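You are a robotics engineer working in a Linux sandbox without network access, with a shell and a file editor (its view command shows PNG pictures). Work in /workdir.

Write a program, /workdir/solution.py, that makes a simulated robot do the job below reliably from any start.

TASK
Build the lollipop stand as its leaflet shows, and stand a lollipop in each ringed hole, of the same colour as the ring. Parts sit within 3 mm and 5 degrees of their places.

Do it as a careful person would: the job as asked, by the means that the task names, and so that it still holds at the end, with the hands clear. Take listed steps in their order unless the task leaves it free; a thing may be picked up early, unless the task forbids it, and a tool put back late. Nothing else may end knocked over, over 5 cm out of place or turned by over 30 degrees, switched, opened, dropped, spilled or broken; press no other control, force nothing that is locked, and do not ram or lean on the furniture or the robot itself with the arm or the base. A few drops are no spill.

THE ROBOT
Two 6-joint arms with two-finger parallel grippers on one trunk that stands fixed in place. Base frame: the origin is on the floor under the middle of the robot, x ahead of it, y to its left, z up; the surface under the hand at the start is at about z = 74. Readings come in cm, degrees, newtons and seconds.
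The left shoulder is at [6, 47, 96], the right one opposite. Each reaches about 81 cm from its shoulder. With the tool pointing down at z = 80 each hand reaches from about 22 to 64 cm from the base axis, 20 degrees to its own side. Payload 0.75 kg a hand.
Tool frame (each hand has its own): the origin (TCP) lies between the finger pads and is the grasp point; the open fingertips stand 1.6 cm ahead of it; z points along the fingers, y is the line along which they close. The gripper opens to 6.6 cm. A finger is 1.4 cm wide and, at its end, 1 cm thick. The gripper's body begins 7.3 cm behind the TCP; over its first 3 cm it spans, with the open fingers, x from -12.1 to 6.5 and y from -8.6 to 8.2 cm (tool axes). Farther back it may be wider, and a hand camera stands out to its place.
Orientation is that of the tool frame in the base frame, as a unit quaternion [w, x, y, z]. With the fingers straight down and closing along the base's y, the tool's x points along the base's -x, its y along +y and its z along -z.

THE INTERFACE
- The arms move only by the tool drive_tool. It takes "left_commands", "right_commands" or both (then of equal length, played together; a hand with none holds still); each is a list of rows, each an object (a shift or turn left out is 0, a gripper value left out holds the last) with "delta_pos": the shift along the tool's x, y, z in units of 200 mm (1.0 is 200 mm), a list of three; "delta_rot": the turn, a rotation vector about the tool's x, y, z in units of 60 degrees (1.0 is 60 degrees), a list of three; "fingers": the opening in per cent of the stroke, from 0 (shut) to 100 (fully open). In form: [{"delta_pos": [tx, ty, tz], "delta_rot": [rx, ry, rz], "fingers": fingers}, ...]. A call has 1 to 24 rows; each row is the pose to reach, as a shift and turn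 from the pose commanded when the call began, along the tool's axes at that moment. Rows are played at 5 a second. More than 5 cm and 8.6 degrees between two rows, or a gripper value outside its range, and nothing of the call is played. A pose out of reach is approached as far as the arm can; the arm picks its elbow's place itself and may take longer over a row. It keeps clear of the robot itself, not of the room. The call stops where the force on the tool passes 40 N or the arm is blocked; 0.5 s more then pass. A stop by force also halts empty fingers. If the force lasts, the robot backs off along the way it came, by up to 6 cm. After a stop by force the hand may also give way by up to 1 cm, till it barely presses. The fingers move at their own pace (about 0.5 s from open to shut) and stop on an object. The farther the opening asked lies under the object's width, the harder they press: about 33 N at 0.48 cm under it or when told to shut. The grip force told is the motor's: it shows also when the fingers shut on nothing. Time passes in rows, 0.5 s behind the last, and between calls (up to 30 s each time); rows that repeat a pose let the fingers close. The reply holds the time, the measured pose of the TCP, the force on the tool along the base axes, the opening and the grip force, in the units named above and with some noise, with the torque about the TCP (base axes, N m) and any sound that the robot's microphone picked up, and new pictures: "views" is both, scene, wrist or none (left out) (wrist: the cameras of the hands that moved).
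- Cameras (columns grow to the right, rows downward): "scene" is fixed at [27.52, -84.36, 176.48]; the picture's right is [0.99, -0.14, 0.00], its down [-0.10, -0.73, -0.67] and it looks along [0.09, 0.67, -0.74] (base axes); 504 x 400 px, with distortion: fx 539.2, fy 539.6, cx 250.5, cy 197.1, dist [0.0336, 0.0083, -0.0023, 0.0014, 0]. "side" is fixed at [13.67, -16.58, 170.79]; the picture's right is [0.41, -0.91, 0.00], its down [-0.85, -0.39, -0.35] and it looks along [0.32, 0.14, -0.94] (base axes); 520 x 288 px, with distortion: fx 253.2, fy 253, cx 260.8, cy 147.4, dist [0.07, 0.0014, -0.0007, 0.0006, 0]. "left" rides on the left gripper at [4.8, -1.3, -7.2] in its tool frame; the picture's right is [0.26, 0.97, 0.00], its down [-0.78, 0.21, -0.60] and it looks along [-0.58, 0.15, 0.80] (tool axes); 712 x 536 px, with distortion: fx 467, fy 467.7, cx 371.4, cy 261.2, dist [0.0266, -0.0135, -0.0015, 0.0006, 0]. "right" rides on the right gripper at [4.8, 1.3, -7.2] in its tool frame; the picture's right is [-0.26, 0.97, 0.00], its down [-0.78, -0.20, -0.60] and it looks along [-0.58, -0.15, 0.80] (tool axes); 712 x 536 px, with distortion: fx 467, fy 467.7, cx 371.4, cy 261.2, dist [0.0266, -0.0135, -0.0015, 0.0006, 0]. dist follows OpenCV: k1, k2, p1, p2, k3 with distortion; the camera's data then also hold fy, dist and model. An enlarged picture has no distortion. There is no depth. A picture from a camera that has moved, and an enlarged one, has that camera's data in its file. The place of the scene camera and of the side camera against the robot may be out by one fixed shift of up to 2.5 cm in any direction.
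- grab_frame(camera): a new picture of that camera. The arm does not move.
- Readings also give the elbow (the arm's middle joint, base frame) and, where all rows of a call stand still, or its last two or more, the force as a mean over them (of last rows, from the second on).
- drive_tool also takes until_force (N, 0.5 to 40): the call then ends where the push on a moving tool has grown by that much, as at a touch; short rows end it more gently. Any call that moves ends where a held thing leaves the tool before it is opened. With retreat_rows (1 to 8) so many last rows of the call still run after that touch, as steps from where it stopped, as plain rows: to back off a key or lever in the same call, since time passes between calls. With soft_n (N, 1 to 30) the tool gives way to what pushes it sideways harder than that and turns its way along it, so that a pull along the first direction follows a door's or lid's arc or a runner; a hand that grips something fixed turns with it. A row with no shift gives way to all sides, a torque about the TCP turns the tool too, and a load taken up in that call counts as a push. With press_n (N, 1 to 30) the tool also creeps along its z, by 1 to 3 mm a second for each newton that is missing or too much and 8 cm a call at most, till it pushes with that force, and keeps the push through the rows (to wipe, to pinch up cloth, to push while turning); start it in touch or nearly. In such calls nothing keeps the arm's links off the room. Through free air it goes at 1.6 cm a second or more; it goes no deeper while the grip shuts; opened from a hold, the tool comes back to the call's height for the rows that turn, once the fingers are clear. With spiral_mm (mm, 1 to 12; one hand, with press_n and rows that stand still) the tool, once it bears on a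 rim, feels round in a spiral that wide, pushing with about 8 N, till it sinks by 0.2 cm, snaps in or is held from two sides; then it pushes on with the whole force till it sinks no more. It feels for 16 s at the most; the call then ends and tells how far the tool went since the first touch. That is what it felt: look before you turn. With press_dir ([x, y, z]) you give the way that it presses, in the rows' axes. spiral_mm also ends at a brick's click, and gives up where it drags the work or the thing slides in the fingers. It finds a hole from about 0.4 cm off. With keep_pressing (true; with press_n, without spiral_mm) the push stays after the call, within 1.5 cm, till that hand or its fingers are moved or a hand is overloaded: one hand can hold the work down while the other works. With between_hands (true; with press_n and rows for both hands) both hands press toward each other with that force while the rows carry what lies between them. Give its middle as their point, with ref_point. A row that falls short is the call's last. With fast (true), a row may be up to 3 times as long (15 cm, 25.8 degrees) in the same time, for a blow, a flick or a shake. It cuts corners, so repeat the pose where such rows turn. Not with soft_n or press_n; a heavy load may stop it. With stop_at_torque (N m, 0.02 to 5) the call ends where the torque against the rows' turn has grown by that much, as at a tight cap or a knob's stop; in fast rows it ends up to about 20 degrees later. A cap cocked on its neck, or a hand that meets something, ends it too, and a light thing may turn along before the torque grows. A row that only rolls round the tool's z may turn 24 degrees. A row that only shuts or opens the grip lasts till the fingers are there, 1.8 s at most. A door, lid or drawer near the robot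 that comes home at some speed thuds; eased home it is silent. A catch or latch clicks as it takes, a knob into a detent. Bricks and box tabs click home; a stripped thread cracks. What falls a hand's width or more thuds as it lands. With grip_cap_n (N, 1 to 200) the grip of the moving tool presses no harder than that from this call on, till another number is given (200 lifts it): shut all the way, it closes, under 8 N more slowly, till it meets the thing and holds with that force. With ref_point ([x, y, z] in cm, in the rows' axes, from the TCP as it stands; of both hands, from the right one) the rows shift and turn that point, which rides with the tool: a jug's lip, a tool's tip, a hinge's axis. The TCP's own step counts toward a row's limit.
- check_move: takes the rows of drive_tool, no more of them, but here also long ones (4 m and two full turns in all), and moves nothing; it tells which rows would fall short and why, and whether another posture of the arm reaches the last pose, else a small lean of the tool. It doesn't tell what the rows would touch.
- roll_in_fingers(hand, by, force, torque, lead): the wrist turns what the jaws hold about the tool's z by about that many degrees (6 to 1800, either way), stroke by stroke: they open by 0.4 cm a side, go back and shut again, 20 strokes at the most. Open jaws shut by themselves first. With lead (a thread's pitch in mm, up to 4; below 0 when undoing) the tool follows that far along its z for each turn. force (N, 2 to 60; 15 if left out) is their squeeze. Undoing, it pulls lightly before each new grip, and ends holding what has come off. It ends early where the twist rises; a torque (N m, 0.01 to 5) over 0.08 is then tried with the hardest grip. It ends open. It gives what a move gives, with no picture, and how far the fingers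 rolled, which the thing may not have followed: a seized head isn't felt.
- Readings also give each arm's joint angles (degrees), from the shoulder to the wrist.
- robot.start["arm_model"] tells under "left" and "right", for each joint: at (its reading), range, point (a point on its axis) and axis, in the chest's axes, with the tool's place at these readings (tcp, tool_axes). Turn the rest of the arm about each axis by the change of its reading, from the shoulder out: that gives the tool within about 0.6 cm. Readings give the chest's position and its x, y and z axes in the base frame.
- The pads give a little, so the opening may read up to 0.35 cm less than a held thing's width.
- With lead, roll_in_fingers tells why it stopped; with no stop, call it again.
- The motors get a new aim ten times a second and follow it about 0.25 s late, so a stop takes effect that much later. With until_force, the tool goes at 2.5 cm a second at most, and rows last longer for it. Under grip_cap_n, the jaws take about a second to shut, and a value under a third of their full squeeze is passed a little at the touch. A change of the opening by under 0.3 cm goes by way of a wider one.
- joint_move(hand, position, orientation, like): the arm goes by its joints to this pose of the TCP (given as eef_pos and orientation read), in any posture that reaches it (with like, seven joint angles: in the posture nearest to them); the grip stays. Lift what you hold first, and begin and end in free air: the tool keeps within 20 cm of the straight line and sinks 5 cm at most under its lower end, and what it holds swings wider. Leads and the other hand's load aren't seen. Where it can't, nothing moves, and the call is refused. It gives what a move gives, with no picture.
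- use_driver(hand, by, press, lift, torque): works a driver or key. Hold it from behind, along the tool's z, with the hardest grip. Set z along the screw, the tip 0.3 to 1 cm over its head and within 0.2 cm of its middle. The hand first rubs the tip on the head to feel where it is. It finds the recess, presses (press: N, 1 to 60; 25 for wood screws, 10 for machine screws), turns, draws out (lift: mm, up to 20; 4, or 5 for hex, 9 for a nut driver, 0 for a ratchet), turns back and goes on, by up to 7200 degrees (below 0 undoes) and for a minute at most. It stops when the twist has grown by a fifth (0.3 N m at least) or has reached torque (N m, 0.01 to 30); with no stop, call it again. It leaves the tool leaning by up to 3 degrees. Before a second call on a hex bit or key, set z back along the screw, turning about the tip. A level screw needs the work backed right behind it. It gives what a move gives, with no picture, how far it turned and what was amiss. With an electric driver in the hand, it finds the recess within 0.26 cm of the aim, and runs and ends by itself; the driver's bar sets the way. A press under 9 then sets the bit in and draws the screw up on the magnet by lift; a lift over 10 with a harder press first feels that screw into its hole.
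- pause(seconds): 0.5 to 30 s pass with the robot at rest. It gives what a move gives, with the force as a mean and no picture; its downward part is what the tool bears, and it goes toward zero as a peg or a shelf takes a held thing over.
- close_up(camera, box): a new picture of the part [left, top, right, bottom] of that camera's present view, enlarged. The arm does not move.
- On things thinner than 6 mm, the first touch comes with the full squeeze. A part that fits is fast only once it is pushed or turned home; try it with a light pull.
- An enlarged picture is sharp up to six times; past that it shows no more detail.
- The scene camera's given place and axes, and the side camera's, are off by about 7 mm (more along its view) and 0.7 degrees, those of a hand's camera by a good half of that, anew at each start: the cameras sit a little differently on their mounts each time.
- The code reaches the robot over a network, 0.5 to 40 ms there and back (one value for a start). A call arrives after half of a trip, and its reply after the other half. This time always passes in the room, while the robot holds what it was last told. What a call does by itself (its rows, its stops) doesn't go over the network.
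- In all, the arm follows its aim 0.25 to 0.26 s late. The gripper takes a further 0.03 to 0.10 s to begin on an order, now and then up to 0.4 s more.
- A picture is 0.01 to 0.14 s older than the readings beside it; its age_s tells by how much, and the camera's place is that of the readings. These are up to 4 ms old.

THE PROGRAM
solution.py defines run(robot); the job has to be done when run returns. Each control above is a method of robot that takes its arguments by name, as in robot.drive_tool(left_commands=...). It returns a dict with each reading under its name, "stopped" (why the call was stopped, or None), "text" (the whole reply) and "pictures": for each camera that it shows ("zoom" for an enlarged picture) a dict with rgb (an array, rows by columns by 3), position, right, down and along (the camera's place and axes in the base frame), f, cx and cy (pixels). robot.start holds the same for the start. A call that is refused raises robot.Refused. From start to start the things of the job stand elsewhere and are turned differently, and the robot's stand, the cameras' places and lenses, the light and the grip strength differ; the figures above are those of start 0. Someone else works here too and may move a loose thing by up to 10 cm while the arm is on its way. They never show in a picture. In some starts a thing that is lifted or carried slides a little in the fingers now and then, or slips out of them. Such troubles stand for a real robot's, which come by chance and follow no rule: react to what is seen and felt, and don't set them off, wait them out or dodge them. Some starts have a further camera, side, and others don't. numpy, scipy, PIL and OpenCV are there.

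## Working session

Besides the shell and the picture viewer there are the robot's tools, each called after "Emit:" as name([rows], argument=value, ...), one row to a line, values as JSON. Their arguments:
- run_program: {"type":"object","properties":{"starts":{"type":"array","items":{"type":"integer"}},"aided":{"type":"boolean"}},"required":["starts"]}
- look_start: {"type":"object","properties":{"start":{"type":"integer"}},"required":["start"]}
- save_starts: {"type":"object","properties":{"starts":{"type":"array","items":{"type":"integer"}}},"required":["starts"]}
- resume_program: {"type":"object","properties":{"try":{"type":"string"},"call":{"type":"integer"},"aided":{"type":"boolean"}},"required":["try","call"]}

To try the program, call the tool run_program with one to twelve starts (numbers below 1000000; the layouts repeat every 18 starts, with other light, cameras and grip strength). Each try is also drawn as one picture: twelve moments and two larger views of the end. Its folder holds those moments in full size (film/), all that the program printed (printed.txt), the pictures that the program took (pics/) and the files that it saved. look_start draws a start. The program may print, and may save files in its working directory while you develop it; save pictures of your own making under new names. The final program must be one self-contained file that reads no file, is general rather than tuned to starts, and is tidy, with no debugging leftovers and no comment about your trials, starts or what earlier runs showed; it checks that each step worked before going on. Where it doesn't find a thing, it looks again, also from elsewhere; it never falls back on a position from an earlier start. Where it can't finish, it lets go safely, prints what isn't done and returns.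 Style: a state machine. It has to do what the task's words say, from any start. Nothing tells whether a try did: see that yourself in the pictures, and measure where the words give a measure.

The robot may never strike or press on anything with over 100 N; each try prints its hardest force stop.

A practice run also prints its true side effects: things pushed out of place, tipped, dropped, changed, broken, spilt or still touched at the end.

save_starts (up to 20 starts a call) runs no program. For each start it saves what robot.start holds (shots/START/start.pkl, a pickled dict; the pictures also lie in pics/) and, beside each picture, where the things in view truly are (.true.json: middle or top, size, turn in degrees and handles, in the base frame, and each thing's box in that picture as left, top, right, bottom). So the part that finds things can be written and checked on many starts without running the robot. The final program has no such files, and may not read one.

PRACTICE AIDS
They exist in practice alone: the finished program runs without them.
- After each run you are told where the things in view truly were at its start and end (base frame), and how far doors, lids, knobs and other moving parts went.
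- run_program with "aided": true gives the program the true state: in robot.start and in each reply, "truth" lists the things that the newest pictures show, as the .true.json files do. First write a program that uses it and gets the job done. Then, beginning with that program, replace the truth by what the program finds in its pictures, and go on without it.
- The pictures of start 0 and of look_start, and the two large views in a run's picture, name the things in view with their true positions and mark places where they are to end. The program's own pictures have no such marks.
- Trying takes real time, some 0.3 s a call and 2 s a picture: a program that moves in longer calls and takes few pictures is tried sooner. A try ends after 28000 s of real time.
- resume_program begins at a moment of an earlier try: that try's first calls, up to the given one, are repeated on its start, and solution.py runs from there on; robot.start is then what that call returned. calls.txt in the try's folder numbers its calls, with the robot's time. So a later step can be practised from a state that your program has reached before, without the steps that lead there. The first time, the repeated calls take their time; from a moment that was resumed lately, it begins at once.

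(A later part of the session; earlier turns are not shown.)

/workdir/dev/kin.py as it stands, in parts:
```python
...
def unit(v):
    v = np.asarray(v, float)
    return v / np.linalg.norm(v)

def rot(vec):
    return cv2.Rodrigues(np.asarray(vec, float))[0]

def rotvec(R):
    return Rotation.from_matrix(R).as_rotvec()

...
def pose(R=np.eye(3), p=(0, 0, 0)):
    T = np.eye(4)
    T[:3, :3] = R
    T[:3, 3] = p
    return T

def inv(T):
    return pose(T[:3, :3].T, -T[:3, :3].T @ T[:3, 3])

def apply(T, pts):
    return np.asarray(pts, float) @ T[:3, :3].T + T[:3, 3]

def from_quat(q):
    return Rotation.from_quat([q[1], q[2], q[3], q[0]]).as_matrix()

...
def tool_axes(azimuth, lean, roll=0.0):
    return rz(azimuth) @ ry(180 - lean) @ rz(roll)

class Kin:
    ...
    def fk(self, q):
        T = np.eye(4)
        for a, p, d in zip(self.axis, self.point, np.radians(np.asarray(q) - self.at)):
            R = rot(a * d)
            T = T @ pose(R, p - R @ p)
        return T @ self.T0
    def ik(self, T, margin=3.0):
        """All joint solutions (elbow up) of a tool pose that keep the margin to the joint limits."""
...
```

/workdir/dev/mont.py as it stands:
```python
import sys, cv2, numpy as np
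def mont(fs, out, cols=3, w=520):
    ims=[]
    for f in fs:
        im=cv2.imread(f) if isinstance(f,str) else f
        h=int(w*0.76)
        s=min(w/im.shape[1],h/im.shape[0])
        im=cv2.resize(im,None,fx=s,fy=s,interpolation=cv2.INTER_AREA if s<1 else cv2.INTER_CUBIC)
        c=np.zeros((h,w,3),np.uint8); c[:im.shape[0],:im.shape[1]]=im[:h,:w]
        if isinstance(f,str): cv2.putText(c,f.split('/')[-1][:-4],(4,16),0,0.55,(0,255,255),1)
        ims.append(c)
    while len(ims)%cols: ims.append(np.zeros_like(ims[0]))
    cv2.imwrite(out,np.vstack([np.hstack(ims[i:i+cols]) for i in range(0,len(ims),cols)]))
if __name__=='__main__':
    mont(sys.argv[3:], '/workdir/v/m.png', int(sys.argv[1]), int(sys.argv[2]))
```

View /workdir/v/m.png

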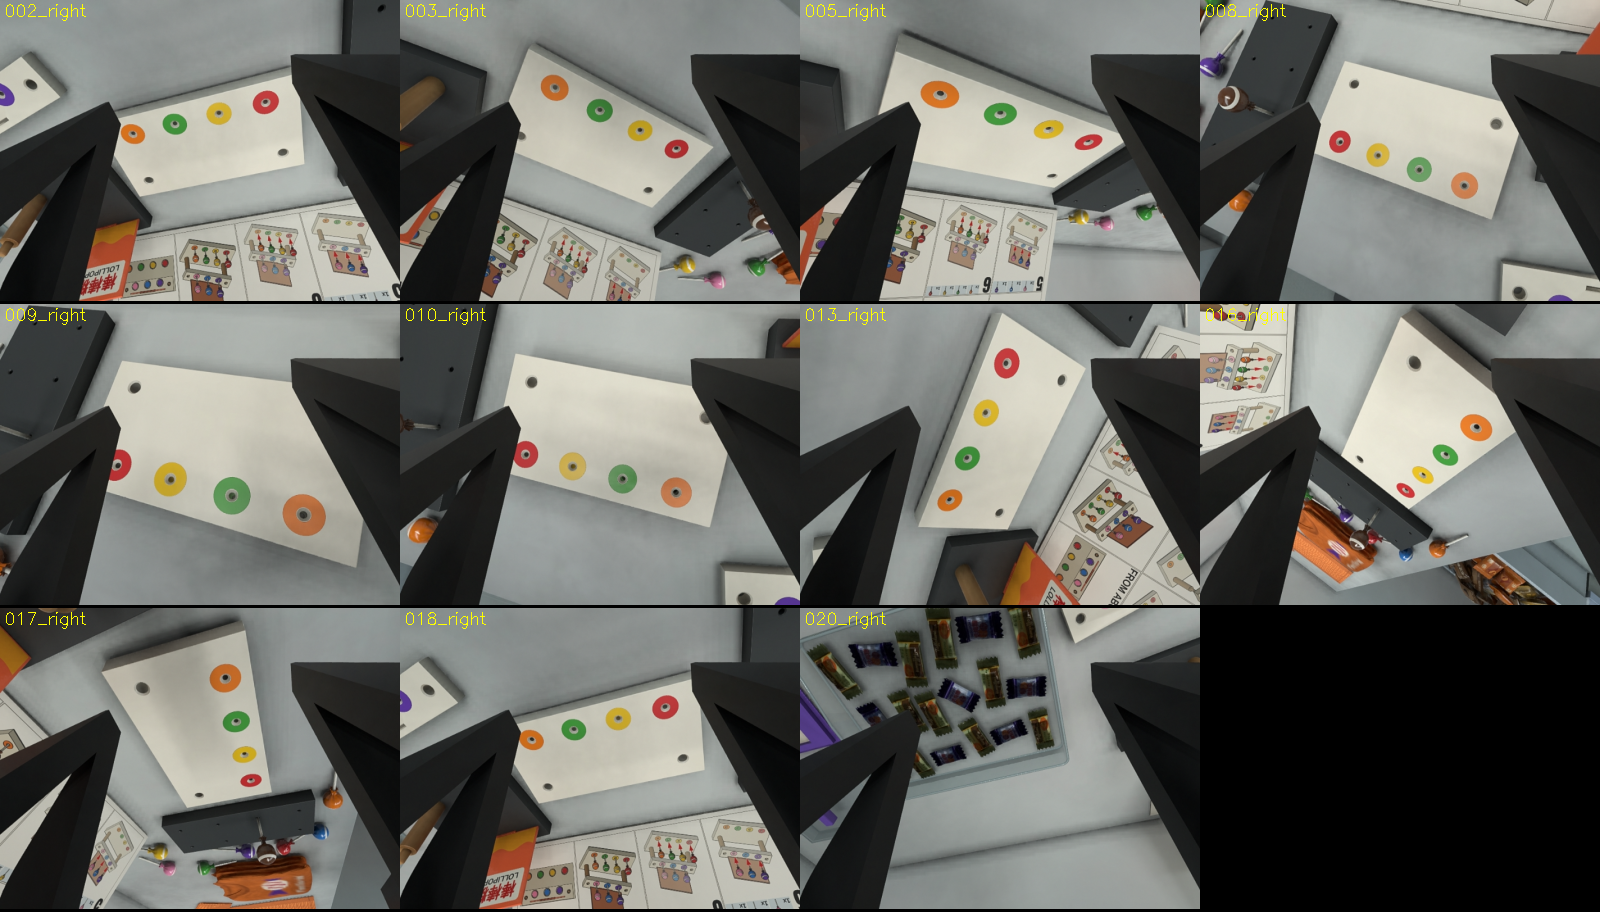

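View /workdir/runs/004_start0/film.png

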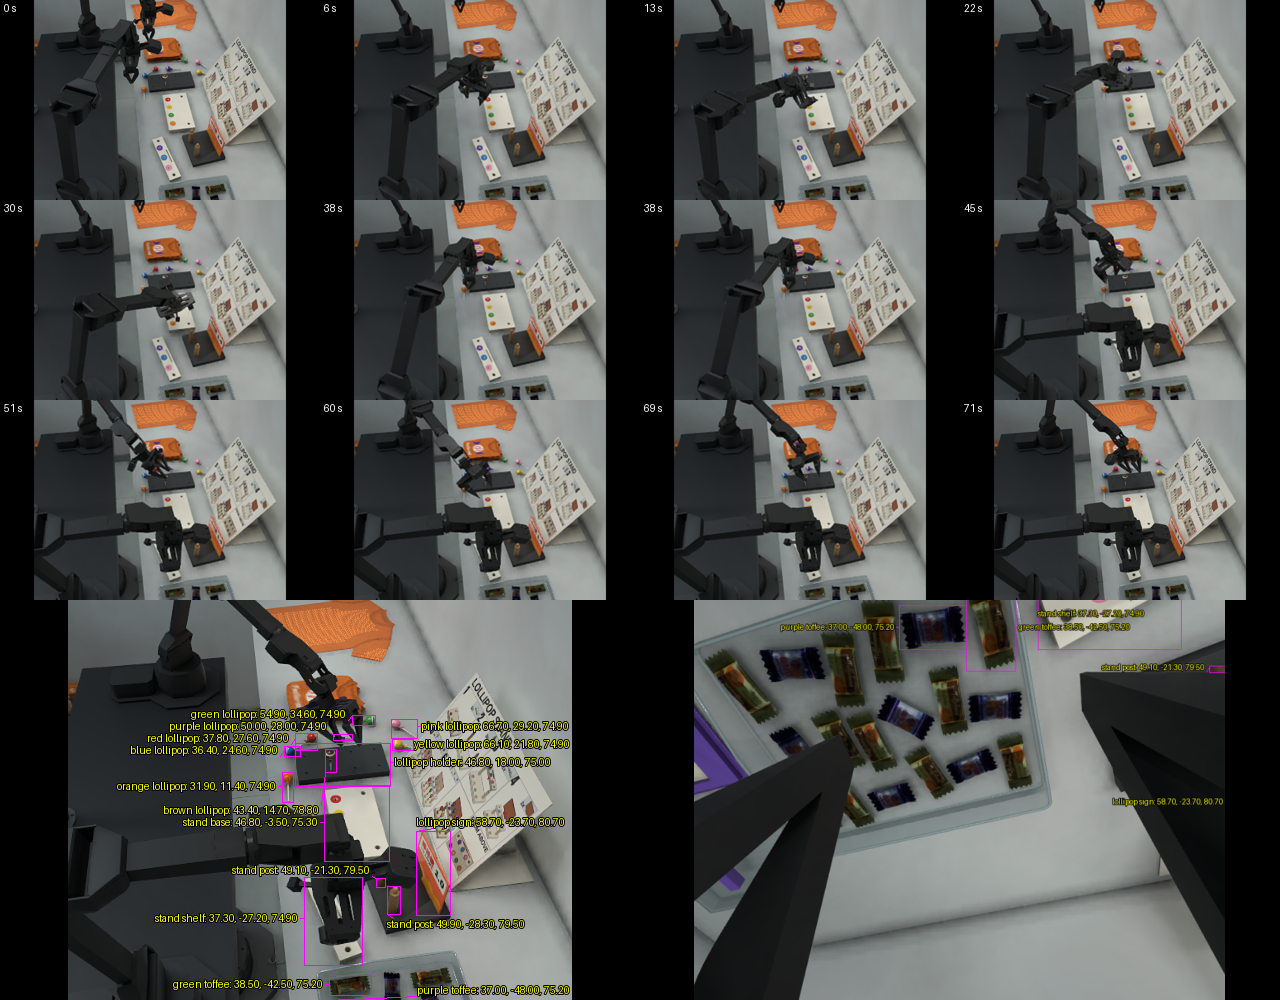

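```bash
cd /workdir/dev && cat > cam.py <<'EOF'
class View:
    """A picture with its lens; points are given in the camera's own frame."""
    def __init__(self, pic):
        self.rgb = np.asarray(pic['rgb'])
        self.h, self.w = self.rgb.shape[:2]
        self.fx, self.fy = pic['f'], pic.get('fy', pic['f'])
        self.cx, self.cy = pic['cx'], pic['cy']
        self.dist = np.asarray(pic.get('dist', np.zeros(5)), float)
        axes = np.column_stack([pic['right'], pic['down'], pic['along']])
        self.told = pose(Rotation.from_matrix(axes).as_matrix(), pic['position'])
    def project(self, P):
        P = np.asarray(P, float)
        z = np.maximum(P[..., 2], 0.2)
        x, y = np.clip(P[..., 0] / z, -2, 2), np.clip(P[..., 1] / z, -2, 2)
        k1, k2, p1, p2, k3 = self.dist
        r2 = np.minimum(x * x + y * y, 2.0)
        g = 1 + r2 * (k1 + r2 * (k2 + r2 * k3))
        u = x * g + 2 * p1 * x * y + p2 * (r2 + 2 * x * x)
        v = y * g + 2 * p2 * x * y + p1 * (r2 + 2 * y * y)
        return np.stack([self.fx * u + self.cx, self.fy * v + self.cy], -1)
    def rays(self, uv):
        uv = np.asarray(uv, float)
        K = np.array([[self.fx, 0, self.cx], [0, self.fy, self.cy], [0, 0, 1]])
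        xy = cv2.undistortPoints(uv.reshape(-1, 1, 2), K, self.dist).reshape(-1, 2)
        d = np.column_stack([xy, np.ones(len(xy))])
        return (d / np.linalg.norm(d, axis=1)[:, None]).reshape(uv.shape[:-1] + (3,))
EOF
cat > devlib.py <<'EOF'
import json, pickle, glob, os, sys
exec(open('/workdir/dev/kin.py').read()); exec(open('/workdir/dev/cam.py').read())
from mont import mont
np.set_printoptions(precision=2,suppress=True,linewidth=200)
def load(f):
    d=json.load(open(f[:-4]+'.json')); d['rgb']=cv2.imread(f)[:,:,::-1].copy(); return d
def ortho(v,T,z,x0,x1,y0,y1,s):
    xs=np.arange(x1,x0,-1/s); ys=np.arange(y1,y0,-1/s)
    Y,X=np.meshgrid(ys,xs)
    uv=v.project(apply(inv(T),np.stack([X,Y,np.full_like(X,z)],-1))).astype(np.float32)
    return cv2.remap(v.rgb,uv[...,0],uv[...,1],cv2.INTER_CUBIC)
EOF
cat > t2.py <<'EOF'
from devlib import *
ims=[]
for n in ('002_right','003_right','008_right','013_right','017_right','023_left'):
    v=View(load(f'../runs/004_start0/pics/{n}.png'))
    o=ortho(v,v.told,76.6,36.8,56.8,-18.5,11.5,18)[:,:,::-1].copy()
    cv2.rectangle(o,(4*18,4*18),(26*18,16*18),(255,0,255),1)
    ims.append(o)
cv2.imwrite('../v/a.png',np.vstack([np.hstack(ims[:3]),np.hstack(ims[3:])]))
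EOF
python3 t2.py
```

```text
(no output)
```

View /workdir/v/a.png

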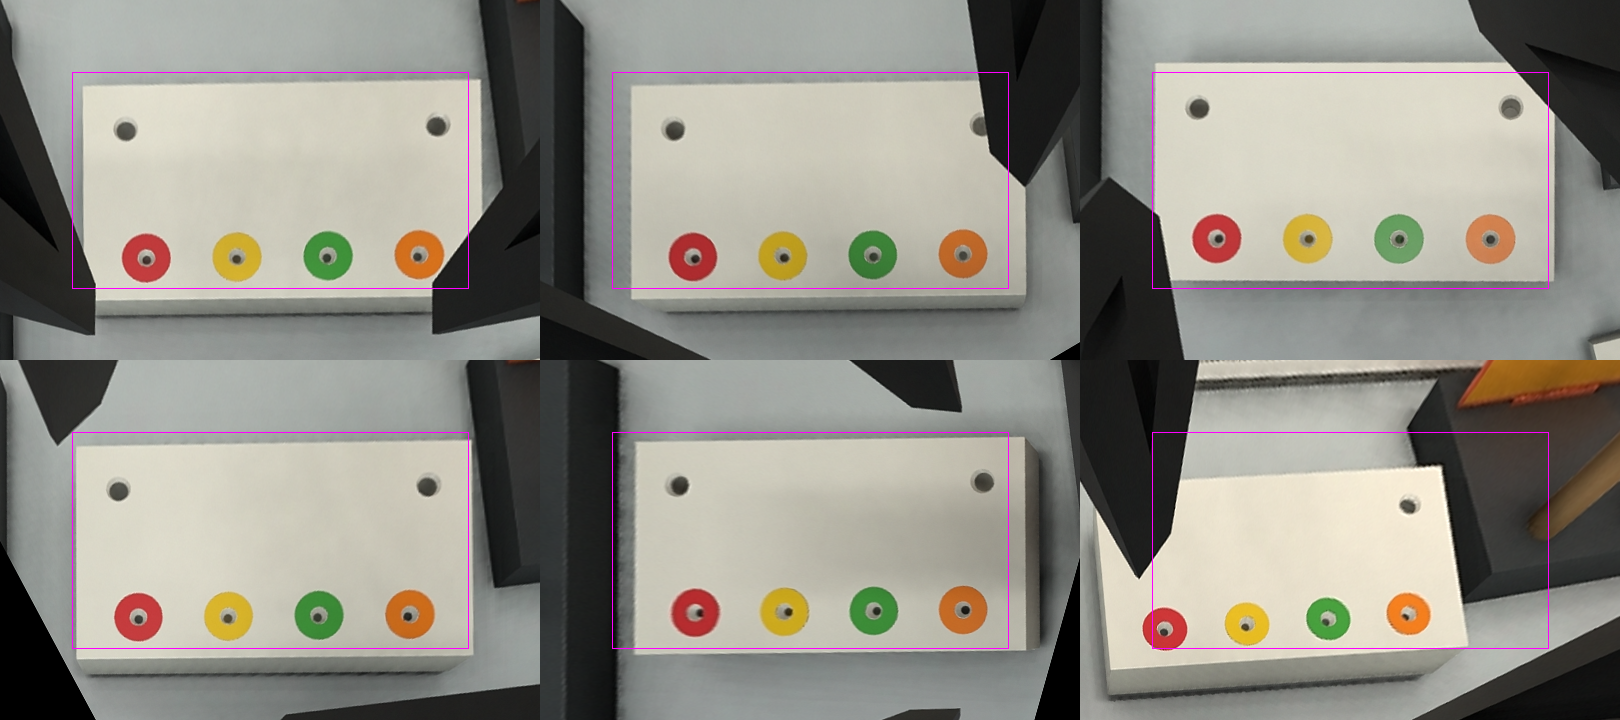

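```bash
cd /workdir/dev && cat > t3.py <<'EOF'
from devlib import *
from scipy.optimize import least_squares
RINGS={'red':7.5,'yellow':2.5,'green':-2.5,'orange':-7.5}
HUE={'red':179,'yellow':24,'green':60,'orange':12}
def circ(c,r,n=40):
    a=np.arange(n)*2*np.pi/n
    d=np.stack([np.cos(a),np.sin(a),0*a],1)
    return np.array(c)+r*d, d
def model(g):
    P=[];N=[];K=[]
    for y in (g[0]*1.5,g[0]*.5,-g[0]*.5,-g[0]*1.5):
        p,n=circ([g[1],y,0],g[2]);P+=[p];N+=[n];K+=[0]*len(p)
    for y in (g[3],-g[3]):
        p,n=circ([g[4],y,0],g[5],24);P+=[p];N+=[n];K+=[1]*len(p)
    for a,b,n in (([6,-11],[6,11],[1,0]),([-6,-11],[-6,11],[-1,0]),([-6,11],[6,11],[0,1]),([-6,-11],[6,-11],[0,-1])):
        t=np.linspace(.03,.97,30)[:,None]; p=np.array(a+[0])*(1-t)+np.array(b+[0])*t
        P+=[p];N+=[np.tile(n+[0],(30,1))];K+=[2]*30
    return np.vstack(P),np.vstack(N),np.array(K)
def search(v,T,g,rng):
    P,N,K=model(g)
    uv=v.project(apply(T,P)); t=v.project(apply(T,P+0.01*np.cross([0,0,1],N)))-uv
    n=np.stack([t[:,1],-t[:,0]],1); n/=np.linalg.norm(n,axis=1)[:,None]
    n*=np.sign(np.sum(n*(v.project(apply(T,P+0.01*N))-uv),1))[:,None]
    s=np.arange(-rng-2,rng+2.01,.25)
    S=(uv[:,None]+s[None,:,None]*n[:,None]).astype(np.float32)
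    im=cv2.remap(cv2.GaussianBlur(v.rgb.astype(np.float32),(0,0),.7),S[...,0],S[...,1],cv2.INTER_LINEAR)
    f=np.where((K==0)[:,None],im.min(2),np.where((K==1)[:,None],im.mean(2),-im.mean(2)))
    gr=f[:,4:]-f[:,:-4]; ss=s[2:-2]
    gr[:,np.abs(ss)>rng]=0
    k=gr.argmax(1); i=np.arange(len(k))
    a,b,c=gr[i,k-1],gr[i,k],gr[i,k+1]
    off=ss[k]+.25*.5*(a-c)/np.minimum(a-2*b+c,-1e-6)
    ok=(b>3)&(im.max(2).min(1)>np.where(K==1,-1,50))&(uv.min(1)>5)&(uv[:,0]<v.w-5)&(uv[:,1]<v.h-5)
    return uv+off[:,None]*n,n,ok
def dT(x): return pose(rot(x[:3]),x[3:])
def init(v):
    hsv=cv2.cvtColor(v.rgb,cv2.COLOR_RGB2HSV).astype(int)
    B=pose(p=[46.8,-3.5,76.6]); T=inv(v.told)@B
    obs=[];P=[]
    for c,y in RINGS.items():
        m=((np.abs((hsv[...,0]-HUE[c]+90)%180-90)<(15 if c=='green' else 6))&(hsv[...,1]>80)&(hsv[...,2]>80)).astype(np.uint8)
        n,l,st,ce=cv2.connectedComponentsWithStats(m)
        e=v.project(apply(T,[-3.6,y,0]))
        c=[(np.linalg.norm(ce[i]-e),i) for i in range(1,n) if st[i,4]>300 and l[int(ce[i][1]),int(ce[i][0])]!=i]
        if c and min(c)[0]<120: obs.append(ce[min(c)[1]]);P.append([-3.6,y,0])
    r=least_squares(lambda x:np.r_[(v.project(apply(dT(x)@T,P))-obs).ravel(),x[:3]*20,x[3:]],np.zeros(6))
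    return dT(r.x)@T
if __name__=='__main__':
    log=pickle.load(open('../runs/004_start0/log.pkl','rb'))
    g=np.array([5,-3.6,1.35,8.6,3.6,.68]); out=[]
    for h,Tc,r in log:
        v=View(r['pictures'][h])
        if abs(Tc[1,3])>40: continue
        T=init(v)
        for rng in (20,14,10,6,4,2,2):
            o,n,ok=search(v,T,g,rng); P,N,K=model(g)
            if rng<5: ok&=K!=1
            res=least_squares(lambda x:np.sum((v.project(apply(dT(x)@T,P))-o)*n,1)[ok],np.zeros(6),loss='cauchy',f_scale=rng/6)
            T=dT(res.x)@T
        C=pose(p=[46.8,-3.5,76.6])@inv(T)
        M=pose(from_quat(r[h+'_orientation']),r[h+'_eef_pos'])
        Mt=C@inv(v.told)@M
        print(h[0],ok.sum(),'%.2f'%np.median(np.abs(res.fun)),'q',np.array(r[h+'_joint angles'])[[0,1,3,4,5,6]].round(),'dTCP',Mt[:3,3]-M[:3,3],'dR',np.degrees(rotvec(Mt[:3,:3]@M[:3,:3].T)),'tool dR',np.degrees(rotvec(M[:3,:3].T@Mt[:3,:3])),'dp',(inv(M)@Mt)[:3,3])
        out.append((h,v,T,r,Mt))
    O=[search(v,T,g,2) for h,v,T,r,Mt in out]
    def f(x):
        P,N,K=model(x[:6])
        return np.concatenate([np.sum((v.project(apply(dT(x[6+6*i:12+6*i])@T,P))-o)*n,1)[ok] for i,((h,v,T,r,Mt),(o,n,ok)) in enumerate(zip(out,O))])
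    res=least_squares(f,np.r_[g,np.zeros(6*len(out))],loss='cauchy',f_scale=.4)
    np.set_printoptions(precision=3)
    print(res.x[:6],np.median(np.abs(res.fun)))
    pickle.dump([(h,{k:x for k,x in r.items() if k!='pictures'},Mt,v.told) for h,v,T,r,Mt in out],open('e1.pkl','wb'))
EOF
python3 t3.py
```

```text
r 254 0.20 q [59. 42. 48.  0. 90. 59.] dTCP [ 0.65  0.54 -0.19] dR [ 0.5  -0.29 -0.43] tool dR [-0.5  -0.29  0.43] dp [-0.65  0.54  0.18]
r 262 0.19 q [52. 25. 78.  0. 77.  7.] dTCP [ 0.45  0.82 -0.13] dR [ 0.61 -0.29 -0.3 ] tool dR [-0.23 -0.64  0.3 ] dp [-0.91  0.26  0.12]
r 257 0.20 q [ 52.  19. 108.  -4.  34.   9.] dTCP [0.44 0.77 0.17] dR [ 0.66 -0.4  -0.33] tool dR [-0.06 -0.75  0.37] dp [-0.86  0.23  0.13]
r 259 0.21 q [  51.   13.  105.  -47.   22. -121.] dTCP [-0.17  0.02 -0.5 ] dR [0.74 0.43 0.22] tool dR [0.73 0.   0.5 ] dp [-0.47 -0.1   0.22]
r 211 0.19 q [  55.   27.  106. -100.   24.  -61.] dTCP [-0.42 -0.04 -0.82] dR [0.06 0.93 0.16] tool dR [ 0.38 -0.82  0.28] dp [-0.9  -0.13  0.14]
r 233 0.25 q [  50.   25.   88.  -29.   34. -135.] dTCP [-0.08  0.07 -0.45] dR [ 0.48  0.61 -0.  ] tool dR [ 0.54 -0.35  0.43] dp [-0.31 -0.1   0.32]
r 277 0.20 q [ 62.  26.  86. -14.  40. 115.] dTCP [0.55 0.01 0.04] dR [ 0.7  -0.13 -0.17] tool dR [-0.58  0.27  0.36] dp [-0.38  0.36  0.17]
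r 242 0.17 q [  31.   19.  104.   16.   29. -115.] dTCP [-0.26  0.58 -0.1 ] dR [ 0.32 -0.49 -0.68] tool dR [0.59 0.44 0.53] dp [-0.59 -0.15  0.21]
r 280 0.19 q [ 34.  24.  87.  10.  64. -60.] dTCP [ 0.09  0.86 -0.06] dR [ 0.49 -0.44 -0.55] tool dR [ 0.53 -0.5   0.46] dp [-0.84 -0.09  0.21]
r 247 0.23 q [59. 42. 48.  0. 90. 59.] dTCP [ 0.66  0.54 -0.19] dR [ 0.49 -0.26 -0.44] tool dR [-0.5  -0.25  0.43] dp [-0.66  0.54  0.19]
l 270 0.21 q [56. 37. 57. -0. 86. 11.] dTCP [-0.01 -1.1   0.4 ] dR [-1.18 -2.78 -3.33] tool dR [-1.15 -2.82  3.31] dp [-0.77 -0.78 -0.4 ]
l 243 0.19 q [ 59.  19. 102.  -8.  41.  20.] dTCP [-0.57 -1.32  0.77] dR [-0.97 -2.95 -4.61] tool dR [ 0.19 -2.83  4.78] dp [-0.76 -1.32 -0.57]
l 269 0.23 q [  57.   22.   90.  -45.   30. -121.] dTCP [-1.16 -0.89  0.63] dR [ 0.42 -2.81 -4.81] tool dR [-2.53  2.24  4.45] dp [ 0.11  1.34 -0.84]
l 234 0.23 q [ 60.  32.  92. -79.  29. -82.] dTCP [-1.87 -1.12  0.12] dR [ 1.07 -1.36 -5.55] tool dR [-3.69  0.79  4.43] dp [-0.59  1.8  -1.07]
l 248 0.22 q [  56.   35.   69.  -29.   44. -134.] dTCP [-0.7  -0.94  0.72] dR [ 0.61 -2.9  -4.26] tool dR [-1.37  2.39  4.4 ] dp [ 0.28  1.15 -0.7 ]
l 271 0.20 q [ 65.  38.  64. -14.  50. 116.] dTCP [-0.46 -0.97  1.08] dR [-1.21 -3.69 -4.13] tool dR [3.52 0.5  4.41] dp [ 0.99 -0.86 -0.77]
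l 252 0.19 q [  39.   26.   94.    6.   32. -100.] dTCP [-0.67 -0.78  0.4 ] dR [ 0.93 -3.9  -3.7 ] tool dR [-2.1   1.17  4.9 ] dp [-1.03  0.26 -0.31]
[ 5.015 -3.679  1.352  8.626  3.482  0.609] 0.1626045963935755
```

```bash
cd /workdir/dev && cat > common.py <<'EOF'
import pickle, time
def read_pose(r, h):
    return pose(from_quat(r[h + '_orientation']), r[h + '_eef_pos'])
def read_q(r, h):
    return np.array(r[h + '_joint angles'])[[0, 1, 3, 4, 5, 6]]
class Rig:
    def __init__(self, robot):
        np.set_printoptions(precision=2, suppress=True, linewidth=200)
        self.robot = robot
        S = self.r = robot.start
        self.kin = {h: Kin(S['arm_model'][h], np.array([0, 0, 96.])) for h in ('left', 'right')}
        self.cq = {h: self.kin[h].at.copy() for h in self.kin}
        self.log = []
    def goq(self, h, q1, views='none', fingers=None, tag='', hold=1, **kw):
        k = self.kin[h]; q0 = self.cq[h]
        n = 1
        while True:
            Ts = [k.fk(q0 + (q1 - q0) * i / n) for i in range(n + 1)]
            if all(np.linalg.norm(a[:3, 3] - b[:3, 3]) < 4 and np.linalg.norm(rotvec(a[:3, :3].T @ b[:3, :3])) < math.radians(7.5) for a, b in zip(Ts, Ts[1:])):
                break
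            n += 1
        C = Ts[0]
        Ts = Ts[1:] + [Ts[-1]] * hold
        while Ts:
            part, Ts = Ts[:24], Ts[24:]
            rows = []
            for X in part:
                D = inv(C) @ X
                rows.append({'delta_pos': (D[:3, 3] / 20).tolist(), 'delta_rot': (rotvec(D[:3, :3]) / math.radians(60)).tolist()})
                if fingers is not None: rows[-1]['fingers'] = fingers
            r = self.robot.drive_tool(**{h + '_commands': rows}, views=views if not Ts else 'none', **kw)
            C = part[-1]
        self.cq[h] = np.array(q1, float); self.r = r
        self.log.append((tag, h, self.cq[h].copy(), r))
        if r['stopped']: print('STOP', r['stopped'])
        return r
    def solve(self, h, T):
        sols = self.kin[h].ik(T)
        return min(sols, key=lambda q: np.abs(q - self.cq[h]).sum()) if sols else None
    def go(self, h, T, **kw):
        q = self.solve(h, T)
        if q is None:
            print('no ik'); return None
        return self.goq(h, q, **kw)
    def lookpose(self, h, az, lean, roll, dist, at):
        R = tool_axes(az, lean, roll)
        a = np.array([-0.58, 0.15 if h == 'left' else -0.15, 0.8])
        return pose(R, at - dist * R @ unit(a))
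    def save(self):
        pickle.dump(self.log, open('log.pkl', 'wb'))
EOF
cat > e2.py <<'EOF'
def run(robot):
    g = Rig(robot)
    base = np.array([t['centre'] for t in robot.start['truth'] if t['name'] == 'stand base'][0]) + [0, 0, 1.3]
    rng = np.random.default_rng(1)
    park = {'left': pose(tool_axes(0, 0), [35, 45, 105]), 'right': pose(tool_axes(0, 0), [35, -45, 105])}
    g.go('right', park['right'])
    for h, s in (('left', -1), ('right', 1)):
        q0 = g.solve(h, g.lookpose(h, 45 * s, 20, 90 * s, 22, base))
        g.goq(h, q0)
        for j in range(6):
            for d in (3, -3):
                q = q0.copy(); q[j] += d
                g.goq(h, q, tag='away')
                g.goq(h, q0, views='wrist', tag=f'back{j}')
        for j in range(6):
            for a in list(np.arange(0.2, 2.1, 0.2)) + list(np.arange(1.8, -0.1, -0.2)):
                q = q0.copy(); q[j] += a
                g.goq(h, q, tag=f'ramp{j}', hold=0)
        n = 0
        while n < 20:
            T = g.lookpose(h, s * rng.uniform(0, 90), rng.uniform(0, 55), rng.uniform(-180, 180), rng.uniform(18, 28), base)
            q = g.solve(h, T)
            if q is None or T[2, 3] < 94 or T[0, 3] > 52 or abs(q[4]) < 20 or abs(q[3]) > 100: continue
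            g.goq(h, q, views='wrist', tag='rand'); n += 1
        g.go(h, park[h])
    g.save()
EOF
cat kin.py common.py e2.py > ../solution.py
```

```text
(no output)
```

Emit:
run_program(starts=[0,3], aided=true)

```text
start 0: the program crashed; ended at 3 s after 1 calls; force stops 0; side effects: none; picture: runs/005_start0/film.png
truly, at the start (base frame, cm): stand post middle [49.1, -21.3, 79.5], turned -83.0 degrees; stand post middle [49.9, -28.3, 79.5], turned -83.0 degrees; stand shelf middle [37.3, -27.2, 74.9], turned -76.0 degrees; lollipop sign middle [58.7, -23.7, 80.7], turned -83.0 degrees; purple lollipop middle [50.0, 28.0, 74.9], turned -96.0 degrees; blue lollipop middle [36.4, 24.6, 74.9], turned -91.0 degrees; pink lollipop middle [66.7, 29.2, 74.9], turned -139.0 degrees; red lollipop middle [37.8, 27.6, 74.9], turned 121.0 degrees; yellow lollipop middle [66.1, 21.8, 74.9], turned -108.0 degrees; green lollipop middle [54.9, 34.6, 74.9], turned -76.0 degrees; orange lollipop middle [31.9, 11.4, 74.9], turned 176.0 degrees; brown lollipop middle [43.4, 14.7, 78.8], turned -129.0 degrees; lollipop holder middle [46.8, 18.0, 75.0], turned -90.0 degrees; stand base middle [46.8, -3.5, 75.3], turned -90.0 degrees; folded orange t-shirt middle [47.0, 44.5, 77.1], turned -89.0 degrees; folded orange t-shirt middle [47.3, 44.9, 75.0], turned -91.0 degrees
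truly, at the end (base frame, cm): stand post middle [49.1, -21.3, 79.5], turned -83.0 degrees; stand post middle [49.9, -28.3, 79.5], turned -83.0 degrees; stand shelf middle [37.3, -27.2, 74.9], turned -76.0 degrees; lollipop sign middle [58.7, -23.7, 80.7], turned -83.0 degrees; purple lollipop middle [50.0, 28.0, 74.9], turned -96.0 degrees; blue lollipop middle [36.4, 24.6, 74.9], turned -91.0 degrees; pink lollipop middle [66.7, 29.2, 74.9], turned -139.0 degrees; red lollipop middle [37.8, 27.6, 74.9], turned 121.0 degrees; yellow lollipop middle [66.1, 21.8, 74.9], turned -108.0 degrees; green lollipop middle [54.9, 34.6, 74.9], turned -76.0 degrees; orange lollipop middle [31.9, 11.4, 74.9], turned 176.0 degrees; brown lollipop middle [43.4, 14.7, 78.8], turned -129.0 degrees; purple toffee middle [37.0, -48.0, 75.2], turned 172.0 degrees; green toffee middle [38.5, -42.5, 75.2], turned -89.0 degrees; green toffee middle [37.1, -53.1, 75.2], turned 77.0 degrees; lollipop holder middle [46.8, 18.0, 75.0], turned -90.0 degrees
Traceback (most recent call last):
  File "solution.py", line 143, in run
    g.goq(h, q0)
    ~~~~~^^^^^^^
  File "solution.py", line 102, in goq
    Ts = [k.fk(q0 + (q1 - q0) * i / n) for i in range(n + 1)]
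                     ~~~^~~~
TypeError: unsupported operand type(s) for -: 'NoneType' and 'float'

start 3: the program ran to its end; ended at 435 s after 344 calls; force stops 0; side effects: none; picture: runs/005_start3/film.png
truly, at the start (base frame, cm): stand post middle [44.5, -22.7, 79.5], turned -105.0 degrees; stand post middle [42.7, -29.5, 79.5], turned -105.0 degrees; stand shelf middle [29.3, -3.5, 74.9], turned -90.0 degrees; lollipop sign middle [52.5, -28.5, 80.7], turned -105.0 degrees; purple lollipop middle [51.9, 8.7, 74.9], turned -78.0 degrees; blue lollipop middle [28.5, 11.7, 74.9], turned 60.0 degrees; pink lollipop middle [47.4, 25.9, 74.9], turned 111.0 degrees; red lollipop middle [38.4, 21.3, 78.8], turned -176.0 degrees; yellow lollipop middle [37.9, 26.6, 74.9], turned -95.0 degrees; green lollipop middle [54.3, 0.6, 74.9], turned -53.0 degrees; orange lollipop middle [30.3, -22.4, 74.9], turned 117.0 degrees; brown lollipop middle [38.4, 14.7, 78.8], turned -129.0 degrees; lollipop holder middle [41.8, 18.0, 75.0], turned -90.0 degrees; stand base middle [41.8, -3.5, 75.3], turned -90.0 degrees; folded orange t-shirt middle [42.0, 44.5, 77.1], turned -89.0 degrees; parts holder middle [47.9, -27.3, 75.0], turned -105.0 degrees
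truly, at the end (base frame, cm): stand post middle [44.5, -22.7, 79.5], turned -105.0 degrees; stand post middle [42.7, -29.5, 79.5], turned -105.0 degrees; stand shelf middle [29.3, -3.5, 74.9], turned -90.0 degrees; lollipop sign middle [52.5, -28.5, 80.7], turned -105.0 degrees; purple lollipop middle [51.9, 8.7, 74.9], turned -78.0 degrees; blue lollipop middle [28.5, 11.7, 74.9], turned 60.0 degrees; pink lollipop middle [47.4, 25.9, 74.9], turned 111.0 degrees; red lollipop middle [38.4, 21.3, 78.8], turned -176.0 degrees; yellow lollipop middle [37.9, 26.6, 74.9], turned -95.0 degrees; green lollipop middle [54.3, 0.6, 74.9], turned -53.0 degrees; orange lollipop middle [30.3, -22.4, 74.9], turned 117.0 degrees; folded orange t-shirt middle [42.0, 44.5, 77.1], turned -89.0 degrees; green toffee middle [33.5, -42.5, 75.2], turned -89.0 degrees; purple toffee middle [32.0, -48.0, 75.2], turned 172.0 degrees; green toffee middle [39.5, -48.7, 75.2], turned -96.0 degrees; purple toffee middle [41.4, -44.0, 75.2], turned -11.0 degrees
```

```bash
ls /workdir/runs
```

```text
002_start3
003_start2
004_start0
005_start0
005_start3
```

```bash
cd /workdir/dev && cat > t4.py <<'EOF'
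from t3 import *
import t3
log=pickle.load(open('../runs/005_start3/log.pkl','rb'))
S=pickle.load(open('../shots/3/start.pkl','rb'))
kin={h:Kin(S['arm_model'][h],np.array([0,0,96.])) for h in ('left','right')}
def rq(r,h): return np.array(r[h+'_joint angles'])[[0,1,3,4,5,6]]
for h in kin:
    for j in range(6):
        L=[(c[j],rq(r,h)[j]) for tag,hh,c,r in log if hh==h and tag==f'ramp{j}']
        c0=L[-1][0]
        print(h[0],j,' '.join('%.1f'%(b-c0) for a,b in L))
B=pose(p=[41.8,-3.5,76.6])
g=np.array([5,-3.6,1.35,8.6,3.6,.68]); out=[]
def init(v):
    hsv=cv2.cvtColor(v.rgb,cv2.COLOR_RGB2HSV).astype(int)
    T=inv(v.told)@B
    obs=[];P=[]
    for c,y in RINGS.items():
        m=((np.abs((hsv[...,0]-HUE[c]+90)%180-90)<(15 if c=='green' else 6))&(hsv[...,1]>80)&(hsv[...,2]>80)).astype(np.uint8)
        n,l,st,ce=cv2.connectedComponentsWithStats(m)
        e=v.project(apply(T,[-3.6,y,0]))
        c=[(np.linalg.norm(ce[i]-e),i) for i in range(1,n) if st[i,4]>300 and l[int(ce[i][1]),int(ce[i][0])]!=i]
        if c and min(c)[0]<80: obs.append(ce[min(c)[1]]);P.append([-3.6,y,0])
    r=least_squares(lambda x:np.r_[(v.project(apply(dT(x)@T,P))-obs).ravel(),x[:3]*20,x[3:]],np.zeros(6))
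    return dT(r.x)@T
prev=None
for tag,h,c,r in log:
    if not r.get('pictures'): 
        prev=rq(r,h); continue
    v=View(r['pictures'][h]); T=init(v)
    for rng in (20,14,10,6,4,2,2):
        o,n,ok=search(v,T,g,rng); P,N,K=model(g)
        if rng<5: ok&=K!=1
        res=least_squares(lambda x:np.sum((v.project(apply(dT(x)@T,P))-o)*n,1)[ok],np.zeros(6),loss='cauchy',f_scale=rng/6)
        T=dT(res.x)@T
    C=B@inv(T)
    M=pose(from_quat(r[h+'_orientation']),r[h+'_eef_pos'])
    Mt=C@inv(v.told)@M
    if tag!='rand': print(h[0],tag,'%.2f'%np.median(np.abs(res.fun)),'dTCP',Mt[:3,3]-M[:3,3],'tool dR',np.degrees(rotvec(M[:3,:3].T@Mt[:3,:3])),'fk',kin[h].fk(rq(r,h))[:3,3]-M[:3,3])
    out.append(dict(h=h,tag=tag,c=c,q=rq(r,h),prev=prev,M=M,told=v.told,C=C,err=np.median(np.abs(res.fun))))
    prev=rq(r,h)
pickle.dump(out,open('e2.pkl','wb'))
EOF
python3 t4.py
```

```text
l 0 0.2 0.2 0.4 0.6 0.8 1.0 1.2 1.5 1.6 1.9 1.9 1.9 1.9 1.7 1.4 1.2 1.0 0.9 0.5 0.5
l 1 1.0 1.0 1.0 1.0 1.1 1.2 1.6 1.8 1.8 1.8 2.0 2.2 2.2 2.2 2.2 2.2 2.2 2.2 2.2 1.8
l 2 -0.6 -0.5 0.2 0.2 0.8 1.1 1.1 1.8 2.3 2.3 1.9 1.3 1.3 0.9 0.7 0.8 1.2 0.9 0.4 0.4
l 3 -0.4 -0.4 0.0 0.1 0.1 0.4 0.7 0.8 1.2 1.2 1.2 1.2 0.7 0.7 0.7 0.7 0.2 0.2 -0.3 -0.3
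l 4 -0.2 0.5 0.5 0.5 1.7 1.5 0.8 1.2 2.2 2.2 2.2 1.9 2.1 1.6 1.6 1.0 0.8 0.7 0.1 0.1
l 5 -0.1 -0.1 0.3 0.3 0.6 0.9 1.0 1.3 1.6 1.8 1.8 1.8 1.5 1.5 1.5 1.5 0.6 0.6 0.4 0.4
r 0 -0.1 0.0 0.4 0.6 0.6 0.8 1.1 1.2 1.6 1.7 1.7 1.7 1.7 1.7 1.4 1.2 0.9 0.8 0.6 0.4
r 1 0.1 0.1 0.7 0.7 0.9 1.0 1.1 1.5 1.6 1.7 1.7 1.7 1.7 1.7 1.7 1.7 1.7 1.6 1.6 1.5
r 2 -0.3 -0.3 0.1 0.3 0.7 1.0 1.2 1.4 1.4 1.5 1.5 1.5 1.3 1.0 0.8 0.8 0.6 0.4 0.3 0.0
r 3 -0.1 -0.1 -0.1 0.5 0.6 0.8 0.8 1.0 1.2 1.7 1.7 1.7 1.6 1.0 1.0 1.0 0.2 0.2 0.2 0.2
r 4 0.2 0.5 0.5 0.8 0.8 1.2 1.8 1.8 2.2 2.2 2.3 1.9 1.7 1.7 1.8 1.2 1.4 1.1 1.1 0.3
r 5 0.0 0.0 0.0 0.0 0.8 0.8 0.8 1.6 1.6 1.7 1.8 1.8 1.8 1.6 1.6 1.2 1.1 1.1 1.1 0.4
l back0 0.25 dTCP [ 0.57  1.05 -0.08] tool dR [-2.7   1.63 -1.32] fk [ 0.03  0.02 -0.01]
l back0 0.25 dTCP [ 0.59  1.03 -0.1 ] tool dR [-2.69  1.61 -1.31] fk [-0.04  0.02 -0.02]
l back1 0.28 dTCP [ 0.58  1.   -0.07] tool dR [-2.77  1.6  -1.3 ] fk [-0.05 -0.02  0.01]
l back1 0.26 dTCP [ 0.58  1.03 -0.07] tool dR [-2.74  1.62 -1.3 ] fk [0.07 0.02 0.01]
l back2 0.25 dTCP [ 0.56  1.07 -0.08] tool dR [-2.74  1.6  -1.31] fk [0.02 0.02 0.06]
l back2 0.23 dTCP [ 0.6   1.02 -0.07] tool dR [-2.68  1.59 -1.31] fk [0.02 0.01 0.02]
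l back3 0.24 dTCP [ 0.56  1.02 -0.09] tool dR [-2.68  1.6  -1.3 ] fk [0.02 0.01 0.03]
l back3 0.24 dTCP [ 0.57  1.05 -0.09] tool dR [-2.65  1.6  -1.31] fk [0.02 0.01 0.02]
l back4 0.24 dTCP [ 0.57  1.05 -0.08] tool dR [-2.7   1.64 -1.27] fk [ 0.01  0.03 -0.03]
l back4 0.25 dTCP [ 0.57  1.01 -0.09] tool dR [-2.69  1.57 -1.3 ] fk [ 0.01  0.   -0.01]
l back5 0.25 dTCP [ 0.57  1.04 -0.09] tool dR [-2.71  1.6  -1.3 ] fk [-0.01  0.01 -0.  ]
l back5 0.27 dTCP [ 0.56  1.06 -0.08] tool dR [-2.67  1.66 -1.29] fk [-0.01 -0.    0.02]
r back0 0.18 dTCP [ 0.67 -1.2   0.34] tool dR [2.84 1.7  0.17] fk [ 0.02 -0.01  0.03]
r back0 0.18 dTCP [ 0.66 -1.19  0.34] tool dR [2.78 1.67 0.17] fk [-0.04 -0.01  0.02]
r back1 0.21 dTCP [ 0.63 -1.19  0.34] tool dR [2.8  1.57 0.21] fk [-0.03  0.02  0.03]
r back1 0.21 dTCP [ 0.64 -1.17  0.33] tool dR [2.81 1.59 0.2 ] fk [-0.05  0.    0.  ]
r back2 0.20 dTCP [ 0.66 -1.15  0.33] tool dR [2.84 1.65 0.16] fk [0.06 0.01 0.06]
r back2 0.20 dTCP [ 0.67 -1.16  0.35] tool dR [2.82 1.68 0.17] fk [ 0.04 -0.03 -0.  ]
r back3 0.20 dTCP [ 0.63 -1.19  0.34] tool dR [2.76 1.65 0.17] fk [ 0.02 -0.02 -0.01]
r back3 0.19 dTCP [ 0.65 -1.19  0.33] tool dR [2.82 1.69 0.17] fk [-0.04  0.02 -0.04]
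r back4 0.19 dTCP [ 0.63 -1.17  0.34] tool dR [2.84 1.64 0.16] fk [-0.03  0.02  0.  ]
r back4 0.18 dTCP [ 0.65 -1.18  0.36] tool dR [2.79 1.72 0.18] fk [-0.04  0.01  0.02]
r back5 0.20 dTCP [ 0.66 -1.18  0.38] tool dR [2.83 1.71 0.16] fk [-0.03  0.02 -0.01]
r back5 0.23 dTCP [ 0.65 -1.18  0.36] tool dR [2.8  1.65 0.19] fk [-0.02  0.01  0.01]
```

```bash
cd /workdir/dev && cat > t5.py <<'EOF'
from devlib import *
log=pickle.load(open('../runs/005_start3/log.pkl','rb'))
S=pickle.load(open('../shots/3/start.pkl','rb'))
kin={h:Kin(S['arm_model'][h],np.array([0,0,96.])) for h in ('left','right')}
def rq(r,h): return np.array(r[h+'_joint angles'])[[0,1,3,4,5,6]]
h='left'
for t in ('ramp2','ramp4'):
  c0=[c for tag,hh,c,r in log if hh==h and tag==t][-1]
  for tag,hh,c,r in log:
    if hh==h and tag==t:
        M=pose(from_quat(r[h+'_orientation']),r[h+'_eef_pos']); C=kin[h].fk(c)
        print('%.1f'%(c-c0).sum(),rq(r,h)-c0,M[:3,3]-C[:3,3],r['clock'],r[h+'_wrist_force'])
print(c0)
EOF
python3 t5.py; sed -n 60,63p ../runs/005_start3/calls.txt | cut -c1-400
```

```text
0.2 [ 0.19  1.75 -0.63 -0.5   0.67  0.04] [-0.03  0.03 -1.4 ] 59.6 [-0.6, 0.2, -0.9]
0.4 [ 0.19  1.65 -0.53 -0.5   0.27  0.04] [ 0.02 -0.16 -1.23] 60.3 [1.4, -6.8, 0.1]
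0.6 [ 0.19  1.65  0.17 -0.5  -0.03  0.04] [-0.02 -0.08 -1.48] 61.0 [2.6, -4.7, -0.1]
0.8 [ 0.19  1.65  0.17 -0.5   0.47  0.04] [-0.06  0.02 -1.42] 61.8 [0.6, -0.5, -1.7]
1.0 [ 0.19  1.45  0.77 -0.5  -0.03  0.04] [-0.04 -0.04 -1.43] 62.5 [2.1, -8.4, 1.3]
1.2 [ 0.19  1.35  1.07 -0.4  -0.23  0.04] [-0.02 -0.08 -1.38] 63.3 [2.6, -6.7, 0.7]
1.4 [ 0.19  1.35  1.07 -0.4  -0.23  0.04] [ 0.   -0.13 -1.25] 64.0 [2.8, -6.2, 0.9]
1.6 [ 0.19  1.25  1.77 -0.6  -0.13  0.04] [-0.02  0.09 -1.44] 64.8 [-0.9, 0.0, -1.5]
1.8 [ 0.19  1.25  2.27 -0.5  -0.53  0.04] [-0.02  0.02 -1.49] 65.6 [2.4, -7.5, -1.0]
2.0 [ 0.19  1.15  2.27 -0.5  -0.03  0.04] [-0.05  0.12 -1.39] 66.3 [0.5, 0.8, -2.0]
1.8 [ 0.19  1.15  1.87 -0.5   0.47  0.04] [-0.09  0.21 -1.34] 67.1 [-0.5, 2.2, -1.5]
1.6 [ 0.19  1.15  1.27 -0.4   0.77 -0.06] [-0.09  0.19 -1.09] 67.9 [-1.1, 0.8, -0.8]
1.4 [ 0.19  1.15  1.27 -0.5   0.57 -0.06] [-0.07  0.18 -1.16] 68.7 [0.7, -0.4, -0.7]
1.2 [ 0.09  1.15  0.87 -0.5   0.87 -0.06] [-0.06  0.21 -1.11] 69.5 [-0.4, 2.9, -0.9]
1.0 [ 0.09  1.15  0.67 -0.3   0.27 -0.06] [-0.04 -0.   -1.04] 70.5 [2.2, -5.8, 1.2]
0.8 [ 0.09  1.15  0.77 -0.4   0.07 -0.06] [-0.04  0.05 -1.2 ] 71.2 [2.2, -6.3, 0.4]
0.6 [ 0.09  1.05  1.17 -0.5  -0.33 -0.06] [-0.04  0.11 -1.47] 71.9 [3.1, -7.1, 0.5]
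0.4 [ 0.09  1.05  0.87 -0.5   0.27 -0.06] [-0.08  0.23 -1.45] 72.7 [-0.7, 2.5, -2.7]
0.2 [ 0.09  1.05  0.37 -0.5   0.07 -0.06] [-0.03  0.09 -1.24] 73.4 [1.5, -4.0, 0.1]
0.0 [ 0.09  1.05  0.37 -0.4   0.27 -0.06] [-0.04  0.25 -1.35] 74.2 [-0.2, 2.0, -2.0]
0.2 [ 0.09  0.75  0.47 -0.3  -0.23 -0.06] [ 0.03  0.03 -1.13] 89.7 [0.6, -2.4, -0.2]
0.4 [ 0.09  0.75  0.27 -0.5   0.47 -0.06] [-0.    0.16 -1.01] 90.5 [-1.3, 3.2, -1.1]
0.6 [ 0.09  0.75  0.27 -0.4   0.47 -0.06] [ 0.01  0.08 -0.96] 91.2 [1.1, -1.8, -1.0]
0.8 [ 0.09  0.75  0.27 -0.4   0.47 -0.06] [ 0.03  0.02 -0.93] 91.9 [-0.1, -2.3, -0.8]
1.0 [ 0.09  0.75 -0.33 -0.4   1.67 -0.06] [ 0.02  0.15 -0.69] 92.7 [-1.8, 1.2, -0.9]
1.2 [ 0.09  0.75 -0.33 -0.4   1.47 -0.06] [ 0.07  0.03 -0.65] 93.4 [2.1, -3.8, 0.0]
1.4 [ 0.09  0.75  0.87 -0.4   0.77 -0.06] [ 0.    0.1  -1.26] 94.2 [2.7, -7.3, 1.6]
1.6 [ 0.09  0.75  0.97 -0.4   1.17 -0.06] [-0.01  0.18 -1.35] 94.9 [-1.6, 2.6, -1.9]
1.8 [ 0.09  0.75  0.17 -0.4   2.17 -0.06] [-0.01  0.18 -0.88] 95.6 [-1.3, 3.9, -2.2]
2.0 [ 0.09  0.75  0.07 -0.4   2.17 -0.06] [ 0.01  0.12 -0.84] 96.4 [0.5, -0.3, -0.9]
1.8 [ 0.09  0.75  0.07 -0.4   2.17 -0.06] [-0.01  0.18 -0.84] 97.1 [-0.2, 1.4, -0.8]
1.6 [ 0.09  0.75  0.07 -0.4   1.87 -0.06] [ 0.04  0.15 -0.82] 97.8 [-1.6, 2.6, -0.9]
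1.4 [ 0.09  0.75 -0.33 -0.4   2.07 -0.06] [ 0.04  0.18 -0.64] 98.6 [-0.8, 4.9, -0.9]
1.2 [ 0.09  0.75 -0.33 -0.5   1.57 -0.06] [ 0.08  0.09 -0.58] 99.3 [0.6, 0.4, 0.8]
1.0 [ 0.09  0.75 -0.33 -0.5   1.57 -0.06] [ 0.07  0.14 -0.59] 100.1 [0.2, -0.5, -0.6]
0.8 [ 0.09  0.75 -0.23 -0.5   0.97 -0.06] [ 0.09  0.04 -0.63] 100.8 [1.6, -5.8, 1.6]
0.6 [ 0.09  0.75 -0.23 -0.5   0.77 -0.06] [ 0.09  0.05 -0.62] 101.6 [1.0, -3.6, 0.7]
0.4 [ 0.09  0.75 -0.23 -0.5   0.67 -0.06] [ 0.08  0.08 -0.64] 102.3 [2.2, -3.9, 1.2]
0.2 [ 0.09  0.65  0.37 -0.5   0.07 -0.06] [ 0.09  0.12 -0.93] 103.0 [1.9, -4.8, 0.9]
0.0 [ 0.09  0.65  0.37 -0.5   0.07 -0.06] [ 0.07  0.18 -0.95] 103.8 [1.7, -5.8, 1.2]
[ 69.31  48.05  39.23  -8.4   74.53 115.26]
60 54.3 s drive_tool
61 55.0 s drive_tool
62 55.8 s drive_tool
63 56.5 s drive_tool
```

```bash
cd /workdir/dev && cat > e3.py <<'EOF'
def run(robot):
    g = Rig(robot)
    h = 'left'
    g.go('right', pose(tool_axes(0, 0), [35, -45, 105]))
    T = pose(tool_axes(-25, 55, 180), [43, 0, 96])
    g.go(h, T)
    def show(tag, r, T):
        M = read_pose(r, h)
        print(tag, r['clock'], 'dp', (M[:3, 3] - T[:3, 3]), 'dq', read_q(r, h) - g.cq[h], r[h + '_wrist_force'])
    show('go', g.r, T)
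    for i in range(6):
        show('pause', robot.pause(seconds=0.5), T)
    show('pause5', robot.pause(seconds=5), T)
    for i in range(6):
        show('zero', robot.drive_tool(left_commands=[{}]), T)
    for n in (5, 10, 24):
        show('zero%d' % n, robot.drive_tool(left_commands=[{}] * n), T)
    for ax in range(3):
        for sg in (1, -1):
            for i in range(7):
                T = T.copy(); T[ax, 3] += 0.1 * sg
                show('step%d %d' % (ax, sg), g.go(h, T, hold=0), T)
    for sg in (-1, 1, -1):
        for i in range(5):
            T = T.copy(); T[2, 3] += 0.5 * sg
            show('z %d' % sg, g.go(h, T, hold=0), T)
EOF
cat kin.py common.py e3.py > ../solution.py
```

```text
(no output)
```

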